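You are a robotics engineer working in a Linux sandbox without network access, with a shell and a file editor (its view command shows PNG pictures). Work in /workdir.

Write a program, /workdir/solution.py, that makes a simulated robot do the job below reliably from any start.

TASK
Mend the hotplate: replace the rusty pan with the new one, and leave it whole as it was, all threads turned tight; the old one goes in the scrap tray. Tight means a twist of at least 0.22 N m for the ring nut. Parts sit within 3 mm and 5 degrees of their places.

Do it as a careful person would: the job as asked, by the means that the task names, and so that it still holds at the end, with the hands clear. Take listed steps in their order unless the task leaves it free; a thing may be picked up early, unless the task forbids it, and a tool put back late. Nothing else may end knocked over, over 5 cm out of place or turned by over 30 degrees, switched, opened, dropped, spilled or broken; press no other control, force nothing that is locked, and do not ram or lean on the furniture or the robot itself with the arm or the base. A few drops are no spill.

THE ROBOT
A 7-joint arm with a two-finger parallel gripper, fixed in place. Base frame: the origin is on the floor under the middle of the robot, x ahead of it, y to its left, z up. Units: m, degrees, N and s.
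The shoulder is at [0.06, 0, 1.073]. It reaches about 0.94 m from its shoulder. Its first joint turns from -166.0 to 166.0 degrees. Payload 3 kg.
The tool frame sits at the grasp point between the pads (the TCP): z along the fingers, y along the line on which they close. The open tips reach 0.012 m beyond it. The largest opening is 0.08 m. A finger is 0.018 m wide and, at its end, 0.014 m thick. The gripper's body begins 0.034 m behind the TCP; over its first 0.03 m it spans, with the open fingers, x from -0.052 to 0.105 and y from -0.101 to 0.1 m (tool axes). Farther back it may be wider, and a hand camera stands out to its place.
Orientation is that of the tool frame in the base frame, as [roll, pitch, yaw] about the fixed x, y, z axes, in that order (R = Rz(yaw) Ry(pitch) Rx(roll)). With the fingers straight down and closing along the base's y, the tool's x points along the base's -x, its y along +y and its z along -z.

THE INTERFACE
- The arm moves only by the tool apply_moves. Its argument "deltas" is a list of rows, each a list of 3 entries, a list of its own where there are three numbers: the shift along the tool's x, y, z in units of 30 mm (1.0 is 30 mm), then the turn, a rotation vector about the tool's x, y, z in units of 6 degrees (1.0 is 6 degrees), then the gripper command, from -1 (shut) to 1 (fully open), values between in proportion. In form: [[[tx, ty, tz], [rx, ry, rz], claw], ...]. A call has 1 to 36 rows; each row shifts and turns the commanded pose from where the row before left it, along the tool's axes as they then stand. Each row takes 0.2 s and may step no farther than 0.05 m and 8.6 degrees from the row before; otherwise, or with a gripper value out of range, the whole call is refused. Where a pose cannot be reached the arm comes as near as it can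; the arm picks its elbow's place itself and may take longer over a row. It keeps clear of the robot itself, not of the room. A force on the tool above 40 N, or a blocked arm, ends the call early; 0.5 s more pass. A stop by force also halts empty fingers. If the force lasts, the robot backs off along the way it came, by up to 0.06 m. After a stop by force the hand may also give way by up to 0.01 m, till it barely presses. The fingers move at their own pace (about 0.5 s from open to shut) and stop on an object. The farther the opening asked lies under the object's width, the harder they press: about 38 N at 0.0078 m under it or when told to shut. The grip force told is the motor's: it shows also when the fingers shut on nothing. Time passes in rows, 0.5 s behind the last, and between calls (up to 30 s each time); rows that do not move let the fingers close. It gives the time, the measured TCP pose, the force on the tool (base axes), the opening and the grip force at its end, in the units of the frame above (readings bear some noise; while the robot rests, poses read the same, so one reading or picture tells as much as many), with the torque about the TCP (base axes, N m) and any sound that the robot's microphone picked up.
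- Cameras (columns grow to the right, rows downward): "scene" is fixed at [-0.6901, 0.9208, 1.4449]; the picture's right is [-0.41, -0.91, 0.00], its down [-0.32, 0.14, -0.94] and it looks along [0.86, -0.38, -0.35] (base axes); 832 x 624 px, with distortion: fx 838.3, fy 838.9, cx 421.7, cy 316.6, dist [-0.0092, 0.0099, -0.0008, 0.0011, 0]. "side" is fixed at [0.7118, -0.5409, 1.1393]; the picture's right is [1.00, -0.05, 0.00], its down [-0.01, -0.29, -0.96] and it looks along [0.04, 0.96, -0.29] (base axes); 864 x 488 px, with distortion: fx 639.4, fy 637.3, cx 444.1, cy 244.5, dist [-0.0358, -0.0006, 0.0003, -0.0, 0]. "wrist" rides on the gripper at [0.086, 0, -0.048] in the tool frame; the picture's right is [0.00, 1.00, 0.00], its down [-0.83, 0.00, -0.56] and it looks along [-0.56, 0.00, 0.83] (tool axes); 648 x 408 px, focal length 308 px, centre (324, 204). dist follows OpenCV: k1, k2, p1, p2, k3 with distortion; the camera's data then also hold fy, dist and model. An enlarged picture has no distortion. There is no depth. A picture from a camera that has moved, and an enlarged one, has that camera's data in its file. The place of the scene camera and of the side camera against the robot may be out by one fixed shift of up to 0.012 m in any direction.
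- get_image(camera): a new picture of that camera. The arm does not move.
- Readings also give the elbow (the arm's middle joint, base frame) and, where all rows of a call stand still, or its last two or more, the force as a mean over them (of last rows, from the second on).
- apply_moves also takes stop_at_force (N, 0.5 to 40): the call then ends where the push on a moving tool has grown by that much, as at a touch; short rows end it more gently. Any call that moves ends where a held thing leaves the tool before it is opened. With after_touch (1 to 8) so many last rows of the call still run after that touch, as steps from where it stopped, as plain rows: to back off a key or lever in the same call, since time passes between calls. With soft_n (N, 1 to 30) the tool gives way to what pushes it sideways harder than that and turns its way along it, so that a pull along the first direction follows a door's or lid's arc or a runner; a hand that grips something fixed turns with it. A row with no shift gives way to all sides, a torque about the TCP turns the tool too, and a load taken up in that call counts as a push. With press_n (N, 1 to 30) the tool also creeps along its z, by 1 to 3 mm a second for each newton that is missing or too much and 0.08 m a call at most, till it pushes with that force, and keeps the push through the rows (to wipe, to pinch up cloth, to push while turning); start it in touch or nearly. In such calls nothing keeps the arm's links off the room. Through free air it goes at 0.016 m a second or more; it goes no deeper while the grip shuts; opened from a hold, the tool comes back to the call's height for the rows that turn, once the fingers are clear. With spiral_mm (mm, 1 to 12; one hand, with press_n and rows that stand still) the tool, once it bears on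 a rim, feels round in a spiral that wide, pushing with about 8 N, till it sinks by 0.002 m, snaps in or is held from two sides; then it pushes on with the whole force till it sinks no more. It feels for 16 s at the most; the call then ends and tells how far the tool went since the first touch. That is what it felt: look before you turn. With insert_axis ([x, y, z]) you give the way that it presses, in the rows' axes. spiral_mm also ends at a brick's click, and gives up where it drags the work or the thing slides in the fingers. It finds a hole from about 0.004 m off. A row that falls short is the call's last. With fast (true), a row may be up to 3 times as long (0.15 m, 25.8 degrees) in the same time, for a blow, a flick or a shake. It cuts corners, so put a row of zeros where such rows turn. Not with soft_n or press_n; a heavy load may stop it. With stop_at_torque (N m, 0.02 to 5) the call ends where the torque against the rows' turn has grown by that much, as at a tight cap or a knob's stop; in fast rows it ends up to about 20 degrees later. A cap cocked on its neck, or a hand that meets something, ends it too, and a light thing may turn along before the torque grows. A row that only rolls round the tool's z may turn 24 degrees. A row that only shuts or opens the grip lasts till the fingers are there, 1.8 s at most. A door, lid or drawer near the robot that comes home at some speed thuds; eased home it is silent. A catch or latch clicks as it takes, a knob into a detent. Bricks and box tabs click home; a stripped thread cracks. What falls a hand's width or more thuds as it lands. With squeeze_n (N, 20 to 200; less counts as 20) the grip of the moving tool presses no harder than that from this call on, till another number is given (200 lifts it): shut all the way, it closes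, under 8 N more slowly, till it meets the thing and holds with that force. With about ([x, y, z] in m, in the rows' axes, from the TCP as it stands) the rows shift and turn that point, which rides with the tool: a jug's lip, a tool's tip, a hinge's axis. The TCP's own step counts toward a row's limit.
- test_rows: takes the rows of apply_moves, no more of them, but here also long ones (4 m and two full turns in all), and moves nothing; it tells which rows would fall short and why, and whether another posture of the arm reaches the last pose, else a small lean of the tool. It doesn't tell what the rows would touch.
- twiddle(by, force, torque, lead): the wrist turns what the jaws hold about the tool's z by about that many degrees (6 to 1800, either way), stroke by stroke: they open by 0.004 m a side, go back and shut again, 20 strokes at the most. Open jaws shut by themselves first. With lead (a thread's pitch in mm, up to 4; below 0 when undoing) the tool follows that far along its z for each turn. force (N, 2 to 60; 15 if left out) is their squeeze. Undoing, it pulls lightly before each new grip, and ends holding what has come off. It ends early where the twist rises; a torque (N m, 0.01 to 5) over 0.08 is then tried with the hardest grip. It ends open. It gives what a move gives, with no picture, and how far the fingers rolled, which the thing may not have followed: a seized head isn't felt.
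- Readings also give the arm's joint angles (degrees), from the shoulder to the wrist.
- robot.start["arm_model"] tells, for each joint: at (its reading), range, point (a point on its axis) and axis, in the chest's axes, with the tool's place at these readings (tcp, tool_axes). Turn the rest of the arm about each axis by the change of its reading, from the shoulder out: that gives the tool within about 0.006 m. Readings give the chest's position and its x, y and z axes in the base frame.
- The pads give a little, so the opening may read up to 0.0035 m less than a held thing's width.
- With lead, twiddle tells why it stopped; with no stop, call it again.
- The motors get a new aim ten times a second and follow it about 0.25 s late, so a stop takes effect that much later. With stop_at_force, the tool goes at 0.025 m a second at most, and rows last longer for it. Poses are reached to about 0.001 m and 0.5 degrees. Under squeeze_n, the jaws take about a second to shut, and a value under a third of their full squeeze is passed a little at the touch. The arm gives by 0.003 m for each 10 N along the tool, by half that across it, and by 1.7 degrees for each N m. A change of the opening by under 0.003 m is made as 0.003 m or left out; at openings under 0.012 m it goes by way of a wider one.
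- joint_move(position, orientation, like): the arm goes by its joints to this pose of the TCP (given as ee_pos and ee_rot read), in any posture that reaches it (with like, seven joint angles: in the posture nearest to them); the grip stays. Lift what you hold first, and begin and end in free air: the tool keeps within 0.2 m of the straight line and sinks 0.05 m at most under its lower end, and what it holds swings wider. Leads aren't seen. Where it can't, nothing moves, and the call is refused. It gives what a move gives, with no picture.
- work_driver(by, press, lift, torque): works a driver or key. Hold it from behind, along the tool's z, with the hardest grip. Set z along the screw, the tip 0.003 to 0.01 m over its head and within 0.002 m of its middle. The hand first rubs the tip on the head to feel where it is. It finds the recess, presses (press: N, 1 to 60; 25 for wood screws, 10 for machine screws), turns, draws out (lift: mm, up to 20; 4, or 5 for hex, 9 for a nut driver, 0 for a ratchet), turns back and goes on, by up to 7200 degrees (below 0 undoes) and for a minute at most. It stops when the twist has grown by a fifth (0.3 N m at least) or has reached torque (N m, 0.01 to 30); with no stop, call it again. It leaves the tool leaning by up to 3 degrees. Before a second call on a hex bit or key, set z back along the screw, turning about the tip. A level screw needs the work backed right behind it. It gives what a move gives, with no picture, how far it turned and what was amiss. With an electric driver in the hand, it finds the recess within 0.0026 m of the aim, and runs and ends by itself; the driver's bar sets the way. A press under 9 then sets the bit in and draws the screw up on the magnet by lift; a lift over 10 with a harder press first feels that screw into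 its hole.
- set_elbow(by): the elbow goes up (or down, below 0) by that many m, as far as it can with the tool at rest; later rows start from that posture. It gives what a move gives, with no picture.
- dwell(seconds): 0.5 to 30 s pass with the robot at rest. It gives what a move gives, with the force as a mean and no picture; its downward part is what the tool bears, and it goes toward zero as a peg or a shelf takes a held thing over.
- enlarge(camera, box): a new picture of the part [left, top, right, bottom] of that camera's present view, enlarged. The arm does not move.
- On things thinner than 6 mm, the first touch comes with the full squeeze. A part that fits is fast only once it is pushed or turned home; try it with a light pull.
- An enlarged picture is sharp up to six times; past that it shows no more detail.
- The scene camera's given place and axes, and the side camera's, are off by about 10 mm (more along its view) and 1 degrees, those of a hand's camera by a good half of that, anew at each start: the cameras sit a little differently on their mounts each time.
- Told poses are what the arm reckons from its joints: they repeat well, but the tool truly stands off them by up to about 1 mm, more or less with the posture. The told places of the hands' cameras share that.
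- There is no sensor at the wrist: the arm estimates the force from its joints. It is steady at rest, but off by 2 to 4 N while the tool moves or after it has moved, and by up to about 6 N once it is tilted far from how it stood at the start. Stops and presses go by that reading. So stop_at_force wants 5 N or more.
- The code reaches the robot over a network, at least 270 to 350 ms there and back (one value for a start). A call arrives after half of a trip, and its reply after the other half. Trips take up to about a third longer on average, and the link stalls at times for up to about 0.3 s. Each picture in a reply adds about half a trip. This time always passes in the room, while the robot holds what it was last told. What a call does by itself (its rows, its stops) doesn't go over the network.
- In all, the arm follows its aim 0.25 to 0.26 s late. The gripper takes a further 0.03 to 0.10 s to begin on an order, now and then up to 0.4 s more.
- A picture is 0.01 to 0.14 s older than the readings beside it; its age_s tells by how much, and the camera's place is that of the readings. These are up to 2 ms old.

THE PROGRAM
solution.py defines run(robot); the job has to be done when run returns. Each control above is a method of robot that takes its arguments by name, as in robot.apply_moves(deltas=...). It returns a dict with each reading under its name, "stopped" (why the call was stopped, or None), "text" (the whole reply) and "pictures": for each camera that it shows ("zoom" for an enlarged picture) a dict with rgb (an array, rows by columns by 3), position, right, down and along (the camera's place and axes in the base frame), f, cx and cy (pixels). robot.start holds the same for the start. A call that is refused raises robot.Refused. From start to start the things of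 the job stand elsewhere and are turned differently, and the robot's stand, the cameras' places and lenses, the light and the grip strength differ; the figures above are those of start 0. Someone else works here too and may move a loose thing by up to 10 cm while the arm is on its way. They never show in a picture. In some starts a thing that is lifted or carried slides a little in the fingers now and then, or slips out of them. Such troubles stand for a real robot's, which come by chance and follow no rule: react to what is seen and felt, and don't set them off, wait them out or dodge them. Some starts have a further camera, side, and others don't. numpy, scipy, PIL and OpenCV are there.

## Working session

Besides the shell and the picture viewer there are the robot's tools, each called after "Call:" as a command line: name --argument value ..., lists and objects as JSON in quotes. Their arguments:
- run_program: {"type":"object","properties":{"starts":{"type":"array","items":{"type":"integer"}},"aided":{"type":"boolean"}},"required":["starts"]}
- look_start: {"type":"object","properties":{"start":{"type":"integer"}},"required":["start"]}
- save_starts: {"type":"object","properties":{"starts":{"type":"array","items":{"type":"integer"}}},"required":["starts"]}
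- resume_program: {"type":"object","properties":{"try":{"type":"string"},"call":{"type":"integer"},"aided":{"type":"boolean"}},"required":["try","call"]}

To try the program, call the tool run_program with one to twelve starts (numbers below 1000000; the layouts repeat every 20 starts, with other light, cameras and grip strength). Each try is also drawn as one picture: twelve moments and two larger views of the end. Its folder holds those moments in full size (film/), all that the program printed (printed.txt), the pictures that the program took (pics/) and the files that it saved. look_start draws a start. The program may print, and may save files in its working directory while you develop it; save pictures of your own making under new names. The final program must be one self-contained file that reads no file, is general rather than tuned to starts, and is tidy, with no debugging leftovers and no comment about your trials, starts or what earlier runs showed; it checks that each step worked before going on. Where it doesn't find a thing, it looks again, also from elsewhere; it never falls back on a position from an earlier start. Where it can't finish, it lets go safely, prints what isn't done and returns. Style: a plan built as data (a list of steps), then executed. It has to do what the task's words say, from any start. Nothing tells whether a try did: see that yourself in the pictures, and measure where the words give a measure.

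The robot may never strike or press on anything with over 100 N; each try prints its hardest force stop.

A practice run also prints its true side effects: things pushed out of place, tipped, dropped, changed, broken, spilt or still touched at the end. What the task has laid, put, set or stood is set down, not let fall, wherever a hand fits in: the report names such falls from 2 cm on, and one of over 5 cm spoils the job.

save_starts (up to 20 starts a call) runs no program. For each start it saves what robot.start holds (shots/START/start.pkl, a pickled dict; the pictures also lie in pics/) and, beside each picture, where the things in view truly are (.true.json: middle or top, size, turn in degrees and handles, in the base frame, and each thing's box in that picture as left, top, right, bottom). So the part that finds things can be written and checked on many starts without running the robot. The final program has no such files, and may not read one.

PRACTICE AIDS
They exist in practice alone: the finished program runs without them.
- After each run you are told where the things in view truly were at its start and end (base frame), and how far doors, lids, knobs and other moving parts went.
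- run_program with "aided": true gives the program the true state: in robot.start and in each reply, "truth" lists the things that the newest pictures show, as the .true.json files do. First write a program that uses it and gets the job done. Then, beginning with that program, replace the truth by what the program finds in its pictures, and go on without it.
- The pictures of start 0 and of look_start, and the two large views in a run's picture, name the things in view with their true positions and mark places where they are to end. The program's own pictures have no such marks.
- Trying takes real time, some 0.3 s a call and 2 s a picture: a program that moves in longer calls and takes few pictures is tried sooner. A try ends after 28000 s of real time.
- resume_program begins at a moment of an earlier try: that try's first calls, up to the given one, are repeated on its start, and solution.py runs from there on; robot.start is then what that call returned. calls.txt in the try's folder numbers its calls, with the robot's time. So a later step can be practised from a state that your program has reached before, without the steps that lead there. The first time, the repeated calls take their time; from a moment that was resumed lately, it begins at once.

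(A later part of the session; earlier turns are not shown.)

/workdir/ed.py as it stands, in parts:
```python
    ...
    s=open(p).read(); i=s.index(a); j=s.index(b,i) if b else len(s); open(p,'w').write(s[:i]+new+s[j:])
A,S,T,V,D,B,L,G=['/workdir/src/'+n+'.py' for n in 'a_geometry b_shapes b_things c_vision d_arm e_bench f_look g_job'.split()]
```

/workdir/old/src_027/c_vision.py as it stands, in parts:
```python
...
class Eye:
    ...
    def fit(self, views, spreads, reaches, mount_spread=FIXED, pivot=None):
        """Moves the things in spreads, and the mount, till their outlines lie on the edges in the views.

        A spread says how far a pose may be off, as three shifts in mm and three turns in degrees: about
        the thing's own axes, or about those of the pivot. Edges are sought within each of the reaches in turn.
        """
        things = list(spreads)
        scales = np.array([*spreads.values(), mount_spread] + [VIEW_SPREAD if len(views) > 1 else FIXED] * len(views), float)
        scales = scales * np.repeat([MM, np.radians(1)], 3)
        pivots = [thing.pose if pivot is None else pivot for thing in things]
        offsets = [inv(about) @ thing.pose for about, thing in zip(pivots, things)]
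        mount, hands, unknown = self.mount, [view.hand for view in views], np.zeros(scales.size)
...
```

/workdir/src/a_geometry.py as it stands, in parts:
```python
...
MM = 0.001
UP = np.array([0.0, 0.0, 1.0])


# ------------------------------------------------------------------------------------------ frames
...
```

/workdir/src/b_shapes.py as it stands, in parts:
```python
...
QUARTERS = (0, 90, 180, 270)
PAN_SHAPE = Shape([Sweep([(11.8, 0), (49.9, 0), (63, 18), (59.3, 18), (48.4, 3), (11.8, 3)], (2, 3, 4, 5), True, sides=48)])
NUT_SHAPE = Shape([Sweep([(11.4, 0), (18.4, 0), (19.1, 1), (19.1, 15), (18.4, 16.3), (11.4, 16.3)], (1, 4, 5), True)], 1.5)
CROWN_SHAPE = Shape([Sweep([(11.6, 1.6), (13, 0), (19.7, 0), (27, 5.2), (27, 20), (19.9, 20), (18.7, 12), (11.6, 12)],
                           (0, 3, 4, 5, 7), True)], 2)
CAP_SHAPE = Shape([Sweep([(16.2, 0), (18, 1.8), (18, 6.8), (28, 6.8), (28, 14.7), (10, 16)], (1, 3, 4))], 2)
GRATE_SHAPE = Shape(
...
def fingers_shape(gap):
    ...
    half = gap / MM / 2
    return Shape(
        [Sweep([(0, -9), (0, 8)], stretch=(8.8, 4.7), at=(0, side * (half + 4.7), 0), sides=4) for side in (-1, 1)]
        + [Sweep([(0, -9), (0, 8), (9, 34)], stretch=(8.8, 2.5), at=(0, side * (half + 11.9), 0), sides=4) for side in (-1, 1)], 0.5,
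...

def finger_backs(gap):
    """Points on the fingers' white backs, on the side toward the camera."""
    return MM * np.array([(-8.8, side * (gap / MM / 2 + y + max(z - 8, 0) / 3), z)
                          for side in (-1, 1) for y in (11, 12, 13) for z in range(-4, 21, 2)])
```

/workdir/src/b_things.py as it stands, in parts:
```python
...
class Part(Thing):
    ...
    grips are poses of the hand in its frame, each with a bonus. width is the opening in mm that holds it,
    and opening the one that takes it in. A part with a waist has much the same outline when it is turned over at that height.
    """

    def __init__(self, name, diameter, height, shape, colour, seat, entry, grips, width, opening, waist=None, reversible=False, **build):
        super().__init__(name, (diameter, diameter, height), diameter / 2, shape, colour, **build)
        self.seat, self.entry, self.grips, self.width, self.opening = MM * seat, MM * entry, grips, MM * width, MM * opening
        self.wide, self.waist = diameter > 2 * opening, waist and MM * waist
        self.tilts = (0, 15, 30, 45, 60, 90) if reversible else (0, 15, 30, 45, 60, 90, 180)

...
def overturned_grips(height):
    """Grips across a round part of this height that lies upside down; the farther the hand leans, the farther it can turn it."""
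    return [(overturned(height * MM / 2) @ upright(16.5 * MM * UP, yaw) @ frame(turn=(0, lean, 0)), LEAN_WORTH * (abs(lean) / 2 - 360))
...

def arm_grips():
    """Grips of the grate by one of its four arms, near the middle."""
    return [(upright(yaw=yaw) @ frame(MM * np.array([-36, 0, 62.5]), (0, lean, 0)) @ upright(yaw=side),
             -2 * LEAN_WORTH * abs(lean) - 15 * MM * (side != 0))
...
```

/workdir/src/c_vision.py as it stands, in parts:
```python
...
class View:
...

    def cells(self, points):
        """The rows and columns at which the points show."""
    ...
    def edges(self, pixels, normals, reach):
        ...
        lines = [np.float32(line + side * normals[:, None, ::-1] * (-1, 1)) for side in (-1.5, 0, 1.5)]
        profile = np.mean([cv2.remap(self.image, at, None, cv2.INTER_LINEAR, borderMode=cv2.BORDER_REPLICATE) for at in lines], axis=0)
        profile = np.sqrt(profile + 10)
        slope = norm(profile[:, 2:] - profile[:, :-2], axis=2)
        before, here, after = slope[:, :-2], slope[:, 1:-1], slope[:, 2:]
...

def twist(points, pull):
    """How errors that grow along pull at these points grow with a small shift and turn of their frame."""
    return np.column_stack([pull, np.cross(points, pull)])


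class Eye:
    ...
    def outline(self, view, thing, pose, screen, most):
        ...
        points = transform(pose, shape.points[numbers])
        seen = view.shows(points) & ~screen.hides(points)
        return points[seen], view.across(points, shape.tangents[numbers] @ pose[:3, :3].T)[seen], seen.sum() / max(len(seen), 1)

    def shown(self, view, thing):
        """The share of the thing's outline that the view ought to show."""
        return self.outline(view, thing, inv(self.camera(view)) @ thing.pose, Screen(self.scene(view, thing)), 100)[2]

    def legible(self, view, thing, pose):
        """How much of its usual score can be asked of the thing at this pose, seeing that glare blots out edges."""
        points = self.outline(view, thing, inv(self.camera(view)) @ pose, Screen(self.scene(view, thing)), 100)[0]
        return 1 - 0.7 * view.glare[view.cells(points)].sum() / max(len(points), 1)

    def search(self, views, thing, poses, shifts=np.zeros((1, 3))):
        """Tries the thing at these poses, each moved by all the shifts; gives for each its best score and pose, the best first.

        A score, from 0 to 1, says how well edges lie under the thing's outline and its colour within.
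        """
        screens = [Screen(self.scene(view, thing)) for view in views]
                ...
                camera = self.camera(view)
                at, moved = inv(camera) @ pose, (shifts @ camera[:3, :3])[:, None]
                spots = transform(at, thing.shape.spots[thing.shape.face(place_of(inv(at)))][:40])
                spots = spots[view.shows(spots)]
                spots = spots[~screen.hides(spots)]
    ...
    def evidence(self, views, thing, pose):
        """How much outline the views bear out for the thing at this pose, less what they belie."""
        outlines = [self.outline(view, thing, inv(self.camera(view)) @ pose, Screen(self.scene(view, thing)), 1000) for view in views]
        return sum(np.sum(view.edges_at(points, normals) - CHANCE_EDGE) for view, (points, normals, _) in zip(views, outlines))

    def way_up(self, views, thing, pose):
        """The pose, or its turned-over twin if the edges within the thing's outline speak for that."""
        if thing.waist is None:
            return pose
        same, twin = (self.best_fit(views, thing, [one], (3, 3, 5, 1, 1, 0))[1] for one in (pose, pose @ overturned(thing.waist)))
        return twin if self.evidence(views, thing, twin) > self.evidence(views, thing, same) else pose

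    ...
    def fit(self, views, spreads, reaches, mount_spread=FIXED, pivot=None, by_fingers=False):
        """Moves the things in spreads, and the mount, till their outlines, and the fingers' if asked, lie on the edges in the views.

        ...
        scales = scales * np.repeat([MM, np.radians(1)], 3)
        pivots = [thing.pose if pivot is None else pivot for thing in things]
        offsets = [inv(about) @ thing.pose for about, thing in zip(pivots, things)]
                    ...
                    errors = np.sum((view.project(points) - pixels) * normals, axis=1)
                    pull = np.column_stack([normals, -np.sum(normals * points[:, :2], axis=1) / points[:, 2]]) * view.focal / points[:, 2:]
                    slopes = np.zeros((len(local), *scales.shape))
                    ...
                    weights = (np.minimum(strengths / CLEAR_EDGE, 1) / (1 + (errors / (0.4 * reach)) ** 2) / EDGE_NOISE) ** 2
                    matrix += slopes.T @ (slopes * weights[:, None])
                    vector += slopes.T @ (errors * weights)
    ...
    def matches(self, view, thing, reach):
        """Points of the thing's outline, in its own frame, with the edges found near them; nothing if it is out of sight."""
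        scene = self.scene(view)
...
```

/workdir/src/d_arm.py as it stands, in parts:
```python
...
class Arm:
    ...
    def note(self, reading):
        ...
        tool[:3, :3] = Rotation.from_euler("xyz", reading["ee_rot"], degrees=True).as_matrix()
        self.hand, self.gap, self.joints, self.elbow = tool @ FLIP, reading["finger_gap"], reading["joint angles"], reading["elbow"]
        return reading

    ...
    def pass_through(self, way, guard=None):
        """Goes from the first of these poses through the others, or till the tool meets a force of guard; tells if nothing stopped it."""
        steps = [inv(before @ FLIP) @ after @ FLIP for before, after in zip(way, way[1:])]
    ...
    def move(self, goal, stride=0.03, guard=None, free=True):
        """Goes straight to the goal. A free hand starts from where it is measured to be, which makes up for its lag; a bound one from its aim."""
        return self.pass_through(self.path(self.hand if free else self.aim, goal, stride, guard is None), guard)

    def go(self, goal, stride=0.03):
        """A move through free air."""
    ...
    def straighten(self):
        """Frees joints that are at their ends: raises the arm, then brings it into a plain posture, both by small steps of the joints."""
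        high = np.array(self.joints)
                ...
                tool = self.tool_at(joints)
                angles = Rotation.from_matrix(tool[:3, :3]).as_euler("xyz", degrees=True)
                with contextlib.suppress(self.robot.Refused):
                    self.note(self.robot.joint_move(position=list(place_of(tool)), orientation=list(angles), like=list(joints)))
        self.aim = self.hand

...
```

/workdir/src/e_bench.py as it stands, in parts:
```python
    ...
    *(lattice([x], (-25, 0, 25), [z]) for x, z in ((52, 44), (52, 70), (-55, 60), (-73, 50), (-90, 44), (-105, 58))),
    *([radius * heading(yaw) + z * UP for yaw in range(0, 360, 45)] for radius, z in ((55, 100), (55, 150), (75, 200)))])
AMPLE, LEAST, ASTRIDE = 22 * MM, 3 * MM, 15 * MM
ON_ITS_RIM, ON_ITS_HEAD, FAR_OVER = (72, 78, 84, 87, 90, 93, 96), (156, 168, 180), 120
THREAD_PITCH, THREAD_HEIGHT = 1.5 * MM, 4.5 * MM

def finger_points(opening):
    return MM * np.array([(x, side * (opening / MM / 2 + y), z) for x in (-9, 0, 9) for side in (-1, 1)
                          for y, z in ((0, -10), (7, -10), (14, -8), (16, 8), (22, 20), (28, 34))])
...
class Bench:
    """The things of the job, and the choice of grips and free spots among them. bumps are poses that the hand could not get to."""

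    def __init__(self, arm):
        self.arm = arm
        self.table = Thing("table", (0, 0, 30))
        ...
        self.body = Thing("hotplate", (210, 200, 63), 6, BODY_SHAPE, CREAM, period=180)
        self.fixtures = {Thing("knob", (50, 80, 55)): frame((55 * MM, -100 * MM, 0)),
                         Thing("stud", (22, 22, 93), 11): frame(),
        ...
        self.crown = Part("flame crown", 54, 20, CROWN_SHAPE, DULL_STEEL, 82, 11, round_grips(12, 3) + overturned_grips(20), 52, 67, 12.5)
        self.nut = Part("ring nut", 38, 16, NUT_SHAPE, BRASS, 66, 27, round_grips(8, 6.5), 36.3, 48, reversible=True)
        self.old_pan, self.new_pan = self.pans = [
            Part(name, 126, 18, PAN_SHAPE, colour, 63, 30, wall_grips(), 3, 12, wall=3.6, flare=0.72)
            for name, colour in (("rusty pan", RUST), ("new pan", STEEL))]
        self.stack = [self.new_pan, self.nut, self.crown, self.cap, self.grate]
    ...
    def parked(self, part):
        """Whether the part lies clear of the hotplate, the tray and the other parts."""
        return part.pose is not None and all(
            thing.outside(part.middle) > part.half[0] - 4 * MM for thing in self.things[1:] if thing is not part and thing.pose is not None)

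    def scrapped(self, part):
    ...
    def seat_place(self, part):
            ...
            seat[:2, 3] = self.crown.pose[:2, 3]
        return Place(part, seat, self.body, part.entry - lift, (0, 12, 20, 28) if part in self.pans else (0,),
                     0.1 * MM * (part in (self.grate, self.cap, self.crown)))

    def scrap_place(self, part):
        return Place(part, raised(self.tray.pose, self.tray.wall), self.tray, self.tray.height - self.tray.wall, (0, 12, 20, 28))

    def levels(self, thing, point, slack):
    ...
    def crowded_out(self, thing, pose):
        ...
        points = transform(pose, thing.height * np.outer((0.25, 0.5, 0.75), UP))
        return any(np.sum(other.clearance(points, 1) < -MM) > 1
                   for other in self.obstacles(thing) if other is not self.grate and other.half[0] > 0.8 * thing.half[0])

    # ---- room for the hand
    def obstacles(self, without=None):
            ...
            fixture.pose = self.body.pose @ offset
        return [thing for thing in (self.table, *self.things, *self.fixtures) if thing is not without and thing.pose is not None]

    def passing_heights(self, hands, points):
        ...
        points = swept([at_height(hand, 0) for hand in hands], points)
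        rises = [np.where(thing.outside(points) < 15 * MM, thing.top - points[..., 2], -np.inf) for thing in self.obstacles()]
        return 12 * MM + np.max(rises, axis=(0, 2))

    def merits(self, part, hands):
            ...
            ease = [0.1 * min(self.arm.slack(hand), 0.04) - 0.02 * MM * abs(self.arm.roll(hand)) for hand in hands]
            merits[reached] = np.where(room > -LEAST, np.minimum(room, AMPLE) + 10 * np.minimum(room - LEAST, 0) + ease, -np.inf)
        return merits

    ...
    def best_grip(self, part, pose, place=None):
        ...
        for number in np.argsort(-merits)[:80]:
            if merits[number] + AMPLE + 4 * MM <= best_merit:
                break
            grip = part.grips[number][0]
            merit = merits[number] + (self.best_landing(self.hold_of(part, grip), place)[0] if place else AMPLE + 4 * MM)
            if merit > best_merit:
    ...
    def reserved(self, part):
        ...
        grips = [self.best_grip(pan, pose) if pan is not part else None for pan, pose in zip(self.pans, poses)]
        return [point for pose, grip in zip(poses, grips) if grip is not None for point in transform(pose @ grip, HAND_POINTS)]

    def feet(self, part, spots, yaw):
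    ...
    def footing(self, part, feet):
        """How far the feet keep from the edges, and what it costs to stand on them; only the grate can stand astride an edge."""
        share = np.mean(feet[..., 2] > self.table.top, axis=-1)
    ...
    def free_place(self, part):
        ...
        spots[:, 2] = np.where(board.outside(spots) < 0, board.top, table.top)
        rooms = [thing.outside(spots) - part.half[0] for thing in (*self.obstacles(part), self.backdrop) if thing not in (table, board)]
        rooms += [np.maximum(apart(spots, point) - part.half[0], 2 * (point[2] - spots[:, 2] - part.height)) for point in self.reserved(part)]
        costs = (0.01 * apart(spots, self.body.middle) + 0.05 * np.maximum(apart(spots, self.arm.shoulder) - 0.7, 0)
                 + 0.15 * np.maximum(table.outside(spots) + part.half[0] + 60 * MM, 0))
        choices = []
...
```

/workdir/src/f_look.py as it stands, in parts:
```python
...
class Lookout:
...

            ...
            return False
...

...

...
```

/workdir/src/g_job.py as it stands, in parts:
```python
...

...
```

```bash
cd /workdir; cat > /tmp/e1.py <<'EOF'
import sys; sys.path.insert(0,'/workdir')
from ed import *
# shapes
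sub(S,'''PAN_SHAPE = Shape([Sweep([(11.8, 0), (49.9, 0), (63, 18), (59.3, 18), (48.4, 3), (11.8, 3)], (2, 3, 4, 5), True, sides=48)])
NUT_SHAPE = Shape([Sweep([(11.4, 0), (18.4, 0), (19.1, 1), (19.1, 15), (18.4, 16.3), (11.4, 16.3)], (1, 4, 5), True)], 1.5)
''','''PAN_SHAPE = Shape([Sweep([(11.8, 0), (49.9, 0), (63, 18), (59.3, 18), (48.4, 3), (11.8, 3)],
                         (2, 3, 4, 5), True, sides=48)])
NUT_SHAPE = Shape([Sweep([(11.4, 0), (18.4, 0), (19.1, 1), (19.1, 15), (18.4, 16.3), (11.4, 16.3)],
                         (1, 4, 5), True)], 1.5)
''')
between(S,'    return Shape(\n        [Sweep([(0, -9), (0, 8)]','\n\ndef finger_backs','''    pads = [Sweep([(0, -9), (0, 8)], stretch=(8.8, 4.7), at=(0, side * (half + 4.7), 0), sides=4) for side in SIDES]
    backs = [Sweep([(0, -9), (0, 8), (9, 34)], stretch=(8.8, 2.5), at=(0, side * (half + 11.9), 0), sides=4)
             for side in SIDES]
    seams = [((-8.8, side * (half + y), -7), (-8.8, side * (half + y), 5)) for side in SIDES for y in (9.4, 14.35)]
    tips = [((-9.5, side * (half + 2), -9), (-9.5, side * (half + 13), -9)) for side in SIDES]
    return Shape(pads + backs, 0.5, seams + tips)
''')
sub(A,'UP = np.array([0.0, 0.0, 1.0])\n','UP = np.array([0.0, 0.0, 1.0])\nSIDES = (-1, 1)\n')
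for p in (S,T,V,D,B,L,G):
    s=open(p).read(); open(p,'w').write(s.replace('for side in (-1, 1)','for side in SIDES'))
# things
sub(T,'''    and opening the one that takes it in. A part with a waist has much the same outline when it is turned over at that height.
''','''    and opening the one that takes it in. A part with a waist has much the same outline when it is turned
    over at that height; a reversible one works either way up.
''')
sub(T,'''grips, width, opening, waist=None, reversible=False, **build):''','''grips, width, opening,
                 waist=None, reversible=False, **build):''')
sub(T,'''        self.seat, self.entry, self.grips, self.width, self.opening = MM * seat, MM * entry, grips, MM * width, MM * opening
        self.wide, self.waist = diameter > 2 * opening, waist and MM * waist
''','''        self.seat, self.entry, self.width, self.opening = MM * seat, MM * entry, MM * width, MM * opening
        self.grips, self.wide, self.waist = grips, diameter > 2 * opening, waist and MM * waist
''')
between(T,'''    """Grips across a round part of this height that lies upside down''','\n\ndef arm_grips','''    """Grips across a round part that lies upside down; the farther the hand leans, the farther it can turn it."""
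    return [(overturned(height * MM / 2) @ upright(16.5 * MM * UP, yaw) @ frame(turn=(0, lean, 0)),
             LEAN_WORTH * (abs(lean) / 2 - 360))
            for lean in (-30, -12, 0, 12, 24, TURNING_LEAN) for yaw in range(0, 360, 15)]


def wall_grips():
    """Pinches of a pan's slanting wall, the hand leaning outward; the nearer to the slant the better."""
    wall = MM * np.array([58.6, 0, 14.5])
    return [(upright(yaw=yaw) @ frame(wall, (0, lean, 0)) @ upright(yaw=side) @ inv(WALL_PINCH), LEAN_WORTH * lean)
            for lean in (31, 22, 14, 6) for yaw in range(0, 360, 15) for side in (90, -90)]
''')
# vision
sub(V,'''        profile = np.mean([cv2.remap(self.image, at, None, cv2.INTER_LINEAR, borderMode=cv2.BORDER_REPLICATE) for at in lines], axis=0)
        profile = np.sqrt(profile + 10)
''','''        samples = [cv2.remap(self.image, at, None, cv2.INTER_LINEAR, borderMode=cv2.BORDER_REPLICATE) for at in lines]
        profile = np.sqrt(np.mean(samples, axis=0) + 10)
''')
sub(V,'''        seen = view.shows(points) & ~screen.hides(points)
        return points[seen], view.across(points, shape.tangents[numbers] @ pose[:3, :3].T)[seen], seen.sum() / max(len(seen), 1)

    def shown(self, view, thing):
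        """The share of the thing's outline that the view ought to show."""
        return self.outline(view, thing, inv(self.camera(view)) @ thing.pose, Screen(self.scene(view, thing)), 100)[2]
''','''        normals = view.across(points, shape.tangents[numbers] @ pose[:3, :3].T)
        seen = view.shows(points) & ~screen.hides(points)
        return points[seen], normals[seen], seen.sum() / max(len(seen), 1)

    def outline_at(self, view, thing, pose, most=100):
        """The same for the thing at this pose on the bench, among all the others."""
        return self.outline(view, thing, inv(self.camera(view)) @ pose, Screen(self.scene(view, thing)), most)

    def shown(self, view, thing):
        """The share of the thing's outline that the view ought to show."""
        return self.outline_at(view, thing, thing.pose)[2]
''')
sub(V,'''        points = self.outline(view, thing, inv(self.camera(view)) @ pose, Screen(self.scene(view, thing)), 100)[0]
''','''        points = self.outline_at(view, thing, pose)[0]
''')
sub(V,'''        """Tries the thing at these poses, each moved by all the shifts; gives for each its best score and pose, the best first.

        A score, from 0 to 1, says how well edges lie under the thing's outline and its colour within.
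''','''        """Tries the thing at these poses, each moved by all the shifts; gives for each its best score and pose.

        The best come first. A score, from 0 to 1, says how well edges lie under the outline and its colour within.
''')
between(V,'        outlines = [self.outline(view, thing, inv(self.camera(view)) @ pose','\n    def way_up','''        return sum(np.sum(view.edges_at(*self.outline_at(view, thing, pose, 1000)[:2]) - CHANCE_EDGE) for view in views)
''')
sub(V,'''[1] for one in (pose, pose @ overturned(thing.waist)))''','''[1]
                      for one in (pose, pose @ overturned(thing.waist)))''')
between(V,'''        """Moves the things in spreads, and the mount, till''','        pivots = [thing.pose','''        """Moves the things in spreads, and the mount, till their outlines lie on the edges in the views.

        A spread says how far a pose may be off, as three shifts in mm and three turns in degrees: about
        the thing's own axes, or about those of the pivot. Edges are sought within each of the reaches in turn.
        by_fingers lets the fingers' outline count too.
        """
        things, view_spread = list(spreads), VIEW_SPREAD if len(views) > 1 else FIXED
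        scales = np.array([*spreads.values(), mount_spread] + [view_spread] * len(views), float)
        scales = scales * np.repeat([MM, np.radians(1)], 3)
''')
between(V,'                    pull = np.column_stack([normals,','                    matrix += slopes.T','''                    pull = view.pull(points, normals)
                    slopes = np.zeros((len(local), *scales.shape))
                    slopes[:, len(things)] = -twist(points, pull)
                    if on_bench:
                        slopes[:, slot] = twist(local, pull @ pose[:3, :3], offsets[slot])
                        slopes[:, len(things) + 1 + number] = -twist(points, pull, self.mount)
                    slopes = (slopes * scales).reshape(len(local), -1)
                    trust = np.minimum(strengths / CLEAR_EDGE, 1) / (1 + (errors / (0.4 * reach)) ** 2)
                    weights = (trust / EDGE_NOISE) ** 2
''')
sub(V,'''def twist(points, pull):
    """How errors that grow along pull at these points grow with a small shift and turn of their frame."""
    return np.column_stack([pull, np.cross(points, pull)])
''','''def twist(points, pull, offset=np.eye(4)):
    """How errors that grow along pull at these points grow with a small shift and turn of a frame.

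    The points' own frame stands at offset in that one.
    """
    points, pull = transform(offset, points), pull @ offset[:3, :3].T
    return np.column_stack([pull, np.cross(points, pull)])
''')
sub(V,'''    def cells(self, points):''','''    def pull(self, points, normals):
        """How far the points move along these normals in the picture, for a shift along each of the camera's axes."""
        depth = -np.sum(normals * points[:, :2], axis=1) / points[:, 2]
        return np.column_stack([normals, depth]) * self.focal / points[:, 2:]

    def cells(self, points):''')
sub(V,'''"""Points of the thing's outline, in its own frame, with the edges found near them; nothing if it is out of sight."""''','''"""Points of the thing's outline, in its own frame, with the edges found near them, if it is in sight."""''')
# arm
sub(D,'''        self.hand, self.gap, self.joints, self.elbow = tool @ FLIP, reading["finger_gap"], reading["joint angles"], reading["elbow"]
''','''        self.hand, self.gap = tool @ FLIP, reading["finger_gap"]
        self.joints, self.elbow = reading["joint angles"], reading["elbow"]
''')
sub(D,'''"""Goes from the first of these poses through the others, or till the tool meets a force of guard; tells if nothing stopped it."""''','''"""Goes through these poses from the first on, or till a force of guard is met; tells if nothing stopped it."""''')
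sub(D,'''"""Goes straight to the goal. A free hand starts from where it is measured to be, which makes up for its lag; a bound one from its aim."""''','''"""Goes straight to the goal.

        A free hand starts from where it is measured to be, which makes up for its lag; a bound one from its aim.
        """''')
sub(D,'''"""Frees joints that are at their ends: raises the arm, then brings it into a plain posture, both by small steps of the joints."""''','''"""Frees joints that are at their ends: in small steps, raises the arm and brings it into a plain posture."""''')
sub(D,'''                angles = Rotation.from_matrix(tool[:3, :3]).as_euler("xyz", degrees=True)
                with contextlib.suppress(self.robot.Refused):
                    self.note(self.robot.joint_move(position=list(place_of(tool)), orientation=list(angles), like=list(joints)))
''','''                place, angles = place_of(tool), Rotation.from_matrix(tool[:3, :3]).as_euler("xyz", degrees=True)
                with contextlib.suppress(self.robot.Refused):
                    self.note(self.robot.joint_move(position=list(place), orientation=list(angles), like=list(joints)))
''')
# bench
sub(B,'''    *([radius * heading(yaw) + z * UP for yaw in range(0, 360, 45)] for radius, z in ((55, 100), (55, 150), (75, 200)))])''',
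'''    [radius * heading(yaw) + z * UP for radius, z in ((55, 100), (55, 150), (75, 200)) for yaw in range(0, 360, 45)]])''')
sub(B,'''    """The things of the job, and the choice of grips and free spots among them. bumps are poses that the hand could not get to."""''','''    """The things of the job, and the choice of grips and free spots among them.

    bumps are poses that the hand could not get to.
    """''')
between(B,'        self.fixtures = {Thing("knob"','        self.nut = Part','''        sockets = {Thing("socket", (21, 21, 71), 10.5): frame(88 * MM * heading(yaw + 45)) for yaw in QUARTERS}
        self.fixtures = {Thing("knob", (50, 80, 55)): frame((55 * MM, -100 * MM, 0)),
                         Thing("stud", (22, 22, 93), 11): frame(), **sockets}
        self.grate = Part("pot grate", 186, 68, GRATE_SHAPE, DARK_ON_WOOD, seat=63, entry=8,
                          grips=arm_grips(), width=8, opening=30, period=90)
        self.cap = Part("burner cap", 56, 16, CAP_SHAPE, DARK, seat=95, entry=7,
                        grips=round_grips(11, 7) + overturned_grips(16), width=54.5, opening=70, waist=10.7)
        self.crown = Part("flame crown", 54, 20, CROWN_SHAPE, DULL_STEEL, seat=82, entry=11,
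                          grips=round_grips(12, 3) + overturned_grips(20), width=52, opening=67, waist=12.5)
''')
between(B,'        self.nut = Part','            for name, colour in','''        self.nut = Part("ring nut", 38, 16, NUT_SHAPE, BRASS, seat=66, entry=27,
                        grips=round_grips(8, 6.5), width=36.3, opening=48, reversible=True)
        self.old_pan, self.new_pan = self.pans = [
            Part(name, 126, 18, PAN_SHAPE, colour, seat=63, entry=30,
                 grips=wall_grips(), width=3, opening=12, wall=3.6, flare=0.72)
''')
sub(B,'''        return part.pose is not None and all(
            thing.outside(part.middle) > part.half[0] - 4 * MM for thing in self.things[1:] if thing is not part and thing.pose is not None)
''','''        others = [thing for thing in self.things[1:] if thing is not part and thing.pose is not None]
        return part.pose is not None and all(thing.outside(part.middle) > part.half[0] - 4 * MM for thing in others)
''')
sub(B,'''        return Place(part, seat, self.body, part.entry - lift, (0, 12, 20, 28) if part in self.pans else (0,),
''','''        return Place(part, seat, self.body, part.entry - lift, PAN_GIVES if part in self.pans else (0,),
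''')
sub(B,'''        return Place(part, raised(self.tray.pose, self.tray.wall), self.tray, self.tray.height - self.tray.wall, (0, 12, 20, 28))
''','''        tray = self.tray
        return Place(part, raised(tray.pose, tray.wall), tray, tray.height - tray.wall, PAN_GIVES)
''')
sub(B,'''ON_ITS_RIM, ON_ITS_HEAD, FAR_OVER = (72, 78, 84, 87, 90, 93, 96), (156, 168, 180), 120
''','''PAN_GIVES, ON_ITS_RIM, ON_ITS_HEAD, FAR_OVER = (0, 12, 20, 28), (72, 78, 84, 87, 90, 93, 96), (156, 168, 180), 120
''')
sub(B,'''        return any(np.sum(other.clearance(points, 1) < -MM) > 1
                   for other in self.obstacles(thing) if other is not self.grate and other.half[0] > 0.8 * thing.half[0])
''','''        return any(np.sum(other.clearance(points, 1) < -MM) > 1 for other in self.obstacles(thing)
                   if other is not self.grate and other.half[0] > 0.8 * thing.half[0])
''')
sub(B,'''        return [thing for thing in (self.table, *self.things, *self.fixtures) if thing is not without and thing.pose is not None]
''','''        everything = (self.table, *self.things, *self.fixtures)
        return [thing for thing in everything if thing is not without and thing.pose is not None]
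''')
sub(B,'''thing.top - points[..., 2], -np.inf) for thing in self.obstacles()]''','''thing.top - points[..., 2], -np.inf)
                 for thing in self.obstacles()]''')
sub(B,'''            merits[reached] = np.where(room > -LEAST, np.minimum(room, AMPLE) + 10 * np.minimum(room - LEAST, 0) + ease, -np.inf)
''','''            roominess = np.minimum(room, AMPLE) + 10 * np.minimum(room - LEAST, 0)
            merits[reached] = np.where(room > -LEAST, roominess + ease, -np.inf)
''')
sub(B,'''            if merits[number] + AMPLE + 4 * MM <= best_merit:''','''            if merits[number] + FULL_MERIT <= best_merit:''')
sub(B,'''if place else AMPLE + 4 * MM)''','''if place else FULL_MERIT)''')
sub(B,'''AMPLE, LEAST, ASTRIDE = 22 * MM, 3 * MM, 15 * MM''','''AMPLE, LEAST, ASTRIDE, FULL_MERIT = 22 * MM, 3 * MM, 15 * MM, 26 * MM''')
sub(B,'''        return [point for pose, grip in zip(poses, grips) if grip is not None for point in transform(pose @ grip, HAND_POINTS)]
''','''        hands = [pose @ grip for pose, grip in zip(poses, grips) if grip is not None]
        return [point for hand in hands for point in transform(hand, HAND_POINTS)]
''')
sub(B,'''"""How far the feet keep from the edges, and what it costs to stand on them; only the grate can stand astride an edge."""''','''"""How far the feet keep from the edges, and a cost: the grate may stand astride the board's edge at need."""''')
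sub(B,'''        rooms = [thing.outside(spots) - part.half[0] for thing in (*self.obstacles(part), self.backdrop) if thing not in (table, board)]
        rooms += [np.maximum(apart(spots, point) - part.half[0], 2 * (point[2] - spots[:, 2] - part.height)) for point in self.reserved(part)]
''','''        rooms = [thing.outside(spots) - part.half[0]
                 for thing in (*self.obstacles(part), self.backdrop) if thing not in (table, board)]
        rooms += [np.maximum(apart(spots, point) - part.half[0], 2 * (point[2] - spots[:, 2] - part.height))
                  for point in self.reserved(part)]
''')
sub(B,'''cost[number], number, yaw) for number in np.flatnonzero(room > LEAST)]''','''cost[number], number, yaw)
                        for number in np.flatnonzero(room > LEAST)]''')
# look
sub(L,'''"""Takes the camera about and keeps the bench's poses up to date. A held part has no pose, but a hold in the hand."""''','''"""Takes the camera about and keeps the bench's poses up to date. A held part has no pose, but a hold."""''')
sub(L,'''"""The hand's pose that brings the target into the middle of the picture; with no roll, the camera is toward the robot."""''','''"""The hand's pose that brings the target into mid picture; with no roll, the camera is toward the robot."""''')
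sub(L,'''for drop in 0.3 * 1.05 ** np.arange(16) for ray in rays if ray[2] < -0.5]''','''@@for drop in 0.3 * 1.05 ** np.arange(16) for ray in rays if ray[2] < -0.5]''')
sub(L,''' @@for drop''','''
                 for drop''')
sub(L,'''        grates = eye.search([view], bench.grate, [ring @ upright(yaw=yaw) for ring in rings[:12] for yaw in range(0, 90, 5)], nearby(4, 2))
''','''        poses = [ring @ upright(yaw=yaw) for ring in rings[:12] for yaw in range(0, 90, 5)]
        grates = eye.search([view], bench.grate, poses, nearby(4, 2))
''')
sub(L,'''        return np.mean(view.colour_map(DARK)[view.cells(spots)] * view.shows(spots) * ~Screen(self.eye.scene(view)).hides(spots))
''','''        seen = view.shows(spots) & ~Screen(self.eye.scene(view)).hides(spots)
        return np.mean(view.colour_map(DARK)[view.cells(spots)] * seen)
''')
sub(L,'''            scores = np.array([np.mean([self.paler_within(view, pose, shifts) for view in views], axis=0) for pose in poses])
''','''            scores = np.mean([[self.paler_within(view, pose, shifts) for pose in poses] for view in views], axis=0)
''')
sub(L,'''"""How clearly the wood is paler inside the board's outline than outside, were it at the pose moved by each shift."""''','''"""How clearly the wood is paler inside the board's outline than outside, at the pose moved by each shift."""''')
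sub(L,'''        inner, outer = (view.cells(transform(inv(camera) @ pose, rim + side * 5 * MM * outward) + (shifts @ camera[:3, :3])[:, None])
                        for side in SIDES)
''','''        at, moved = inv(camera) @ pose, (shifts @ camera[:3, :3])[:, None]
        inner, outer = (view.cells(transform(at, rim + side * 5 * MM * outward) + moved) for side in SIDES)
''')
between(L,'''        """The distance and the skew of the table's edge''','            shown += view.shows(outer)','''        """The distance and the skew of the table's edge along outward's x axis: there the wood ends, or the view."""
        distances, skews = half[0] + np.arange(16, 330, 2) * MM, around(6, 0.5)
        distance, skew, along = lattice(distances, skews, np.linspace(-half[1], half[1], 40)).T
        points = np.column_stack([distance - along * np.tan(np.radians(skew)), along, 0 * along])
        step, shown = 0, 0
        for view in views:
            at = inv(self.eye.camera(view)) @ outward
            inner, outer = (transform(at, points + side * 5 * MM * heading(0)) for side in SIDES)
            bright, wood = np.log(view.image[..., 1] + 10), view.colour_map(WOOD)[view.cells(inner)]
            darker = np.clip((bright[view.cells(inner)] - bright[view.cells(outer)]) / 0.4, 0, 1)
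            step += view.shows(outer) * wood * darker
''')
sub(L,'''"""The best score and pose for the thing lying flat on what is under it, within so many mm and degrees of this pose."""''','''"""The best score and pose for the thing lying flat, within so many mm and degrees of this pose."""''')
sub(L,'''        missing = [thing for thing in things if eye.shown(view, thing) > 0.6
                   and eye.search([view], thing, [thing.pose], nearby(6, 1.5))[0][0] < GONE * eye.legible(view, thing, thing.pose)]
''','''        scores = {thing: eye.search([view], thing, [thing.pose], nearby(6, 1.5))[0][0]
                  for thing in things if eye.shown(view, thing) > 0.6}
        missing = [thing for thing, score in scores.items() if score < GONE * eye.legible(view, thing, thing.pose)]
''')
sub(L,'''        drops = [(turn, (thing.lowest(turn) - thing.lowest(np.eye(4))) * UP + transform(turn, thing.height / 2 * UP) * (1, 1, 0)) for turn in turns]
        return [frame((*point[:2], level) - drop) @ turn
                for point in points for level in self.bench.levels(thing, point, slack) for turn, drop in drops]
''','''        foot, middle = thing.lowest(np.eye(4)), thing.height / 2 * UP
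        turns = [frame((*-transform(turn, middle)[:2], foot - thing.lowest(turn))) @ turn for turn in turns]
        return [frame((*point[:2], level)) @ turn
                for point in points for level in self.bench.levels(thing, point, slack) for turn in turns]
''')
between(L,'        bench, near, last, tried = self.bench','                        if self.examine(thing, pose):','''        bench, table, last, tried = self.bench, self.bench.table, thing.pose, []
        start = np.array([*self.lost[thing][:2, 3], bench.board.top])
        cells = lattice(around(table.half[0], 60 * MM), around(table.half[1] + 60 * MM, 60 * MM), [0])
        cells = transform(table.pose, cells)
        level = aslant = self.resting(thing, attitudes(thing, (0,)), cells, 30 * MM)
        if not thing.period:
            aslant = self.resting(thing, attitudes(thing, (30, 60, 90)), cells[apart(cells, start) < 0.14], 30 * MM)
        for aside, distance, turn in SEARCH_VIEWS:
            view = self.overview(start + aside * bench.board.pose[:3, 0], distance, turn)
            shifts = nearby(30, 5 * distance) @ table.pose[:3, :3].T
            for poses in (level, aslant):
                for score, pose in self.eye.search([view], thing, poses, shifts):
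                    middle = transform(pose, thing.height / 2 * UP)
                    untried = all(apart(middle, other) > 20 * MM for other in tried)
                    if score > LIKELY and untried and not bench.crowded_out(thing, pose):
                        tried.append(middle)
''')
sub(L,'''range(len(hands)), 2), key=lambda two:''','''range(len(hands)), 2),
                   key=lambda two:''')
sub(L,'''        poses = [view.hand @ turned(self.hold, turn, place_of(WALL_PINCH)) for turn in lattice(around(4 * is_pan, 4), around(24, 4), [0])]
''','''        turns = lattice(around(4 * is_pan, 4), around(24, 4), [0])
        poses = [view.hand @ turned(self.hold, turn, place_of(WALL_PINCH)) for turn in turns]
''')
sub(L,'''        score, pose = self.eye.best_fit([view], part, poses, (2, 2, 2, 3, 2, 3) if is_pan else (2, 0.5, 2, 1, 2, 1), view.hand)
''','''        spread = (2, 2, 2, 3, 2, 3) if is_pan else (2, 0.5, 2, 1, 2, 1)
        score, pose = self.eye.best_fit([view], part, poses, spread, view.hand)
''')
# job
sub(G,'''"""Holds the part over the place and looks at both; gives the hand's pose at the landing, and the part's droop under it."""''','''"""Holds the part over the place and looks at both; gives the hand's pose at the landing, and the droop."""''')
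sub(G,'''"""Lowers the held part till it touches; lets go of it if it has come all the way down, and looks how it lies."""''','''"""Lowers the held part till it touches, lets go if it has come all the way down, and looks how it lies."""''')
sub(G,'''        if all(arm.move(arm.drawn_in(raised(landing, place.entry + droop + over), -MM), guard=BUMP_N) for over in (HOVER / 2, 4 * MM)):
''','''        mouth = raised(landing, place.entry + droop)
        if all(arm.move(arm.drawn_in(raised(mouth, over), -MM), guard=BUMP_N) for over in (HOVER / 2, 4 * MM)):
''')
sub(G,'''            arm.go(arm.drawn_in(raised(landing, place.entry + droop + HOVER)), 10 * MM)''','''            arm.go(arm.drawn_in(raised(mouth, HOVER)), 10 * MM)''')
sub(G,'''"""Runs the nut down its thread, and proves it with short twists: as hard a one as the fingers can give without slipping."""''','''"""Runs the nut down its thread, and proves it with the hardest short twist that the fingers can give."""''')
sub(G,'''        under = bench.stack[:bench.stack.index(part)]
        return bench.parked(part) or all(self.tight(other) if other is bench.nut else self.fitted(other) for other in under)
''','''        return bench.parked(part) or all(self.tight(under) if under is bench.nut else self.fitted(under)
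                                         for under in bench.stack[:bench.stack.index(part)])
''')
sub(G,'''"""Sets down whatever is still held, on a free spot or else on what is right under it, and lifts the hand clear."""''','''"""Sets down whatever is still held, on a free spot or else right where it is, and lifts the hand clear."""''')
EOF
python /tmp/e1.py && ./mk.sh final && awk 'length>120{print FILENAME":"FNR": "$0}' src/*.py
```

```text
1643 solution.py
```

```bash
cd /workdir; python - <<'EOF'
from ed import *
sub(L,'''        distance, skew, along = lattice(distances, skews, np.linspace(-half[1], half[1], 40)).T
        points = np.column_stack([distance - along * np.tan(np.radians(skew)), along, 0 * along])
''','''        out, angle, along = lattice(distances, skews, np.linspace(-half[1], half[1], 40)).T
        points = np.column_stack([out - along * np.tan(np.radians(angle)), along, 0 * along])
''')
EOF
./mk.sh; cat flips.py
```

```text
1728 solution.py

# deliberate edge drops and flips, practice only
_KINDS = ('edge', 'flip', 'edge')
def _run(robot):
    job = Job(robot); b, arm = job.bench, job.arm
    rng = np.random.default_rng(int(abs(robot.start['ee_pos'][1]) * 1e5) + 7)
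    def achieve(skill, part, done):
        for k in range(14):
            try:
                job.take_stock()
                if done(part): return True
                skill(part)
            except Trouble as e:
                _log('T', e)
                if 'nowhere' in str(e): break
        print('FAILED', skill.__name__, part.name); return False
    def drop(part, kind):
        place = b.free_place(part); spot = place_of(place.pose())
        if kind == 'edge':
            job.take(part, place)
            way = unit((spot - b.body.middle) * (1, 1, 0)); r = 0.08; out = rng.uniform(-2, 16) * MM
            while b.body.outside(b.body.middle + r * way) < out: r += 0.001
            p = b.body.middle + r * way; p[2] = b.body.top + rng.uniform(25, 45) * MM + part.height
            job.travel(upright(p, yaw_of(arm.hand)))
        else:
            grips = part.grips; part.grips = [(g, 0) for g, _ in grips if abs(lean_of(g)[1] - 48) < 1]
            try: job.take(part, None)
            finally: part.grips = grips
            spot = spot + 0.03 * unit((spot - b.body.middle) * (1, 1, 0))
            hands = [upright(spot + 0.085 * UP, yaw) @ frame(turn=(0, -78, 0)) for yaw in range(0, 360, 15)]
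            room = [min(t.clearance(transform(h, HAND_POINTS), 2).min() for t in (*b.obstacles(part), b.backdrop)) - abs(abs(arm.roll(h) - 0) - 90) * 0.2 * MM - (arm.slack(h) < 0) - (abs(arm.roll(h) - 45) > 130) for h in hands]
            h = hands[int(np.argmax(room))]
            job.travel(at_height(h, 0.92)); arm.go(h)
        arm.open_to(part.opening); arm.rest(); _log('  DROPPED', kind, part.name)
        job.lose(part, arm.hand @ job.hold); job.held = None
        arm.go(raised(arm.hand, 0.08)); arm.go(upright(place_of(arm.hand), yaw_of(arm.hand)))
    if not achieve(job.set_aside, b.grate, b.parked): return
    for part in (b.cap, b.crown):
        for kind in _KINDS:
            try: drop(part, kind)
            except Trouble as e: _log('T(drop)', e)
            if not achieve(job.fit, part, job.fitted): return
            _log('RESULT', kind, part.name, _err(part))
        if not achieve(job.set_aside, part, b.parked): return
    job.leave()
```

Call:
run_program --starts '[385,390]' --aided true

```text
start 385: the program ran to its end; ended at 984 s after 435 calls; force stops 0; side effects: none; picture: runs/071_start385/film.png
truly, at the start (base frame, m): hotplate middle [0.656, 0.342, 0.793], turned -48.0 degrees; new pan middle [0.77, 0.177, 0.756], turned 130.0 degrees; flame crown middle [0.657, 0.343, 0.839], turned -48.0 degrees; burner cap middle [0.657, 0.343, 0.85], turned -48.0 degrees; pot grate middle [0.657, 0.343, 0.844], turned -48.0 degrees; ring nut middle [0.657, 0.343, 0.821], turned -48.0 degrees; rusty pan middle [0.657, 0.343, 0.819], turned -48.0 degrees; scrap tray top [0.528, 0.527, 0.751], turned -47.0 degrees; scrap tray middle [0.528, 0.527, 0.759], turned -47.0 degrees
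truly, at the end (base frame, m): hotplate middle [0.655, 0.343, 0.793], turned -48.0 degrees; new pan middle [0.655, 0.343, 0.819], turned 61.0 degrees; flame crown middle [0.656, 0.344, 0.839], turned -48.0 degrees; burner cap middle [0.656, 0.344, 0.85], turned -48.0 degrees; pot grate middle [0.656, 0.344, 0.844], turned -48.0 degrees; ring nut middle [0.656, 0.343, 0.821], turned 84.0 degrees; rusty pan middle [0.526, 0.528, 0.76], turned 10.0 degrees; scrap tray top [0.528, 0.528, 0.751], turned -47.0 degrees
Trouble: the ring nut does not go down into its place.
Trouble: the ring nut does not go down into its place.
The hotplate is mended.

start 390: the program ran to its end; ended at 980 s after 438 calls; force stops 0; side effects: none; picture: runs/071_start390/film.png
truly, at the start (base frame, m): hotplate middle [0.627, 0.375, 0.793], turned -39.0 degrees; new pan middle [0.792, 0.269, 0.756], turned -44.0 degrees; flame crown middle [0.627, 0.376, 0.839], turned -39.0 degrees; burner cap middle [0.627, 0.376, 0.85], turned -39.0 degrees; pot grate middle [0.627, 0.376, 0.844], turned -39.0 degrees; ring nut middle [0.627, 0.376, 0.821], turned -39.0 degrees; rusty pan middle [0.627, 0.376, 0.819], turned -39.0 degrees; scrap tray top [0.491, 0.554, 0.751], turned -44.0 degrees
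truly, at the end (base frame, m): hotplate middle [0.626, 0.375, 0.793], turned -39.0 degrees; new pan middle [0.626, 0.377, 0.819], turned 8.0 degrees; flame crown middle [0.627, 0.375, 0.839], turned -39.0 degrees; burner cap middle [0.627, 0.376, 0.85], turned -40.0 degrees; pot grate middle [0.626, 0.376, 0.844], turned -39.0 degrees; ring nut middle [0.626, 0.376, 0.821], turned -18.0 degrees; rusty pan middle [0.491, 0.553, 0.76], turned 9.0 degrees; scrap tray top [0.491, 0.554, 0.751], turned -44.0 degrees
Trouble: the flame crown did not come up with the fingers.
The hotplate is mended.
```

```bash
cd /workdir; head -14 runs/070_start385/log.txt | cut -c1-200; echo; head -14 runs/071_start385/log.txt | cut -c1-200; echo; sed -n '/STEP.*fit new pan/,/STEP.*fit flame crown/p' runs/071_start385/log.txt | cut -c1-190
```

```text
  73.1 survey: gains [102.  102.  102.4] mount [-1.7 -0.2  9.6] body at [656.7 343.4 778.7] tilt 0.0 ERR [  0.7   1.4 -14.3] board at [683.9 374.2 741.2] tilt 0.0 table [595. 187.]
  96.6   v13 examine scrap tray True flat 0.97 at [526.9 527.9 758.8] tilt 0.0 ERR [-1.1  0.9 -0.2] cpu 2
 118.2   v16 examine new pan True flat 0.88 at [769.9 178.  756.5] tilt 0.0 ERR [-0.1  1.   0.5] cpu 1
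 123.6   v17 glance tray 0.96/1.00 hotplate 0.84/0.66 grate 0.89/0.95 cap 0.87/0.66 crown 0.27/0.12 nut 0.00/0.15 pan 0.92/0.66 pan 0.92/1.00
 123.6 STEP[53] set_aside pot grate
 130.9   v18 follow hotplate score 0.81 shown 0.47 at [656.6 343.3 779. ] tilt 0.0 ERR [  0.6   1.3 -14. ]
 130.9   v18 follow pot grate score 0.89 shown 0.90 at [656.8 343.1 844.3] tilt 0.0 ERR [-0.2  0.1  0.3]
 135.9   gripped at tilt 0 roll -34 off [-0.7 -0.4 -0. ]
 139.4   taken gap 7.8 force 40.8
 152.2   v19 held pot grate None score 0.93 shown 0.76 at [428.  695.4 810.7] tilt 4.7 ERR [0.  0.4 0.7] changed [ 0.8  0.1 -0.1] 0.7
 152.2   lined up tilt 6 roll 29 droop 0.0
 158.0   let go, off [0.7 0.7 0.5]
 163.4      slanted 0.94 at [429.6 696.  775.4] tilt 5.5 ERR [ 0.6 -0.   0.4]
 163.4   v20 follow pot grate score 0.94 shown 0.92 at [429.6 696.  775.4] tilt 5.5 ERR [ 0.6 -0.   0.4]

  72.5 survey: gains [102.1 102.  102.4] mount [-1.7 -0.1  9.5] body at [656.9 343.5 778.6] tilt 0.0 ERR [  0.9   1.5 -14.4] board at [685.6 372.5 741.1] tilt 0.0 table [596. 187.]
  95.2   v13 examine scrap tray True flat 0.97 at [527.4 527.7 759.4] tilt 0.0 ERR [-0.6  0.7  0.4] cpu 2
 116.6   v16 examine new pan True flat 0.89 at [769.9 177.8 756.4] tilt 0.0 ERR [-0.1  0.8  0.4] cpu 0
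 121.8   v17 glance tray 0.97/1.00 hotplate 0.84/0.66 grate 0.90/0.95 cap 0.88/0.66 crown 0.28/0.12 nut 0.00/0.14 pan 0.92/0.66 pan 0.91/1.00
 121.8 STEP[53] set_aside pot grate
 129.1   v18 follow hotplate score 0.81 shown 0.48 at [656.5 343.3 778.9] tilt 0.0 ERR [  0.5   1.3 -14.1]
 129.1   v18 follow pot grate score 0.90 shown 0.90 at [656.7 343.2 844.2] tilt 0.0 ERR [-0.3  0.2  0.2]
 134.1   gripped at tilt 0 roll -35 off [0.4 1.  1. ]
 137.6   taken gap 7.8 force 41.1
 150.4   v19 held pot grate None score 0.92 shown 0.75 at [426.4 690.8 809.8] tilt 5.1 ERR [ 0.4 -0.2  0.8] changed [-0.  -0.   0.2] 0.1
 150.4   lined up tilt 5 roll 29 droop 0.0
 155.9   let go, off [-0.2  0.8  0.9]
 161.5      slanted 0.95 at [426.6 691.3 775.4] tilt 5.4 ERR [-0.4  0.3  0.4]
 161.5   v20 follow pot grate score 0.95 shown 0.92 at [426.6 691.3 775.4] tilt 5.4 ERR [-0.4  0.3  0.4]

 584.1 STEP[269] fit new pan
 593.3   v46 follow new pan score 0.82 shown 1.00 at [812.9 216.  756.7] tilt 0.0 ERR [-0.1  1.   0.7]
 598.1   gripped at tilt 22 roll 102 off [-0.4  0.  -0.2]
 601.6   taken gap 3.4 force 40.7
 611.7   elbow 118 -> 39 [ 61.   38.  -22.   96.5 -29.2  52.1  20.5] moved [ 0.3 -1.3  0.2]
 613.0   v47 held new pan None score 0.80 shown 0.85 at [657.6 344.  885.7] tilt 2.4 ERR [-0.4  0.  -0.3] changed [ 0.7 -1.3  1.1] 2.4
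 613.0   v47 follow hotplate score 0.86 shown 0.59 at [655.7 344.  778.5] tilt 0.0 ERR [  0.7   1.  -14.5]
 613.0   lined up tilt 34 roll 6 droop 0.0
 621.5   let go, off [ 0.7 -0.6  0. ]
 627.1   v48 follow hotplate score 0.87 shown 0.76 at [656.  343.9 778.6] tilt 0.0 ERR [  1.    0.9 -14.4]
 627.1      slanted 0.80 at [656.7 343.6 819.1] tilt 0.2 ERR [-0.3  0.6  0.1]
 627.1   v48 follow new pan score 0.80 shown 0.92 at [656.5 343.6 819.1] tilt 0.0 ERR [-0.5  0.6  0.1]
 634.5   v49 glance tray 0.97/1.00 hotplate 0.89/0.99 grate 0.94/1.00 cap 0.97/1.00 crown 0.89/1.00 nut 0.90/1.00 pan 0.90/1.00 pan 0.89/0.94
 634.5 STEP[296] fit ring nut
 643.1   v50 follow ring nut score 0.95 shown 1.00 at [762.3 123.3 754.8] tilt 0.0 ERR [-0.7  0.3 -0.2]
 647.9   gripped at tilt 0 roll -10 off [0.2 0.4 0.2]
 651.4   taken gap 37.4 force 40.4
 661.1   v51 held ring nut None score 0.93 shown 0.99 at [655.4 342.8 883.7] tilt 1.3 ERR [-1.6 -0.2  0.7] changed [-1.5 -0.2  0.4] 1.3
 661.1   v51 follow hotplate score 0.86 shown 0.71 at [655.7 344.2 778.4] tilt 0.0 ERR [  0.7   1.2 -14.6]
 661.1   lined up tilt 1 roll -3 droop 0.0
 668.6 TROUBLE in put the ring nut does not go down into its place
 670.0 STEP[315] fit ring nut
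 672.4   v52 held ring nut None score 0.90 shown 0.99 at [655.7 344.  883.2] tilt 1.9 ERR [-1.3 -0.   0.2] changed [-0.3  0.   0.1] 1.8
 672.4   v52 follow hotplate score 0.86 shown 0.68 at [655.7 344.3 778.5] tilt 0.0 ERR [  0.7   1.3 -14.5]
 672.4   lined up tilt 3 roll -3 droop 0.0
 679.7 TROUBLE in put the ring nut does not go down into its place
 681.1 STEP[323] fit ring nut
 683.5   v53 held ring nut None score 0.93 shown 0.99 at [656.3 345.4 882.7] tilt 0.1 ERR [-0.7  0.4 -0.3] changed [ 1.3  0.1 -0.7] 0.3
 683.5   v53 follow hotplate score 0.88 shown 0.67 at [655.7 344.2 778.4] tilt 0.0 ERR [  0.7   1.2 -14.6]
 683.5   lined up tilt 3 roll -3 droop 0.0
 690.7   let go, off [-0.1 -0.  -0.1]
 696.2   v54 follow hotplate score 0.82 shown 0.78 at [655.2 344.  778.7] tilt 0.0 ERR [  0.2   1.  -14.3]
 696.2   v54 follow ring nut score 0.82 shown 0.81 at [655.2 343.9 825.7] tilt 0.0 ERR [-0.8 -0.1  0.7]
 703.2   v55 glance tray 0.97/1.00 hotplate 0.90/0.96 grate 0.94/1.00 cap 0.97/1.00 crown 0.90/1.00 nut 0.90/0.83 pan 0.90/1.00 pan 0.90/0.89
 703.2 STEP[338] tighten ring nut
 709.9   v56 follow hotplate score 0.82 shown 0.77 at [655.7 344.2 778.5] tilt 0.0 ERR [  0.7   1.2 -14.5]
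 709.9   v56 follow ring nut score 0.86 shown 0.80 at [655.6 344.  825.5] tilt 0.0 ERR [-0.4  0.   0.5]
 715.1   gripped at tilt 0 roll -3 off [-0.3 -0.2 -0.4]
 767.1   twiddle 720.0 None [0.04, -0.23, 0.06] [0.6553, 0.3438, 0.8282]
 806.7   stop[346] twiddle the twist at the wrist rose to the torque asked for [ 0.3 -2.5  0.2] gap 0.0578
 806.7   twiddle 402.0 the twist at the wrist rose to the torque asked for [0.22, -0.04, -0.12] [0.6562, 0.3444, 0.826]
 819.4   stop[347] twiddle the twist at the wrist rose to the torque asked for [-1.1 -1.1 -0.4] gap 0.0566
 819.4   twiddle 1.0 the twist at the wrist rose to the torque asked for [0.13, -0.22, -0.14] [0.6562, 0.3445, 0.8261]
 824.6   v57 follow hotplate score 0.85 shown 0.73 at [655.8 344.2 778.6] tilt 0.0 ERR [  0.8   1.2 -14.4]
 824.6   v57 follow ring nut score 0.90 shown 0.75 at [655.7 344.1 821.3] tilt 0.0 ERR [-0.3  1.1  0.3]
 831.9   v58 glance tray 0.96/1.00 hotplate 0.89/0.97 grate 0.94/1.00 cap 0.97/1.00 crown 0.88/1.00 nut 0.89/0.81 pan 0.90/1.00 pan 0.89/0.89
 831.9 STEP[356] fit flame crown
```

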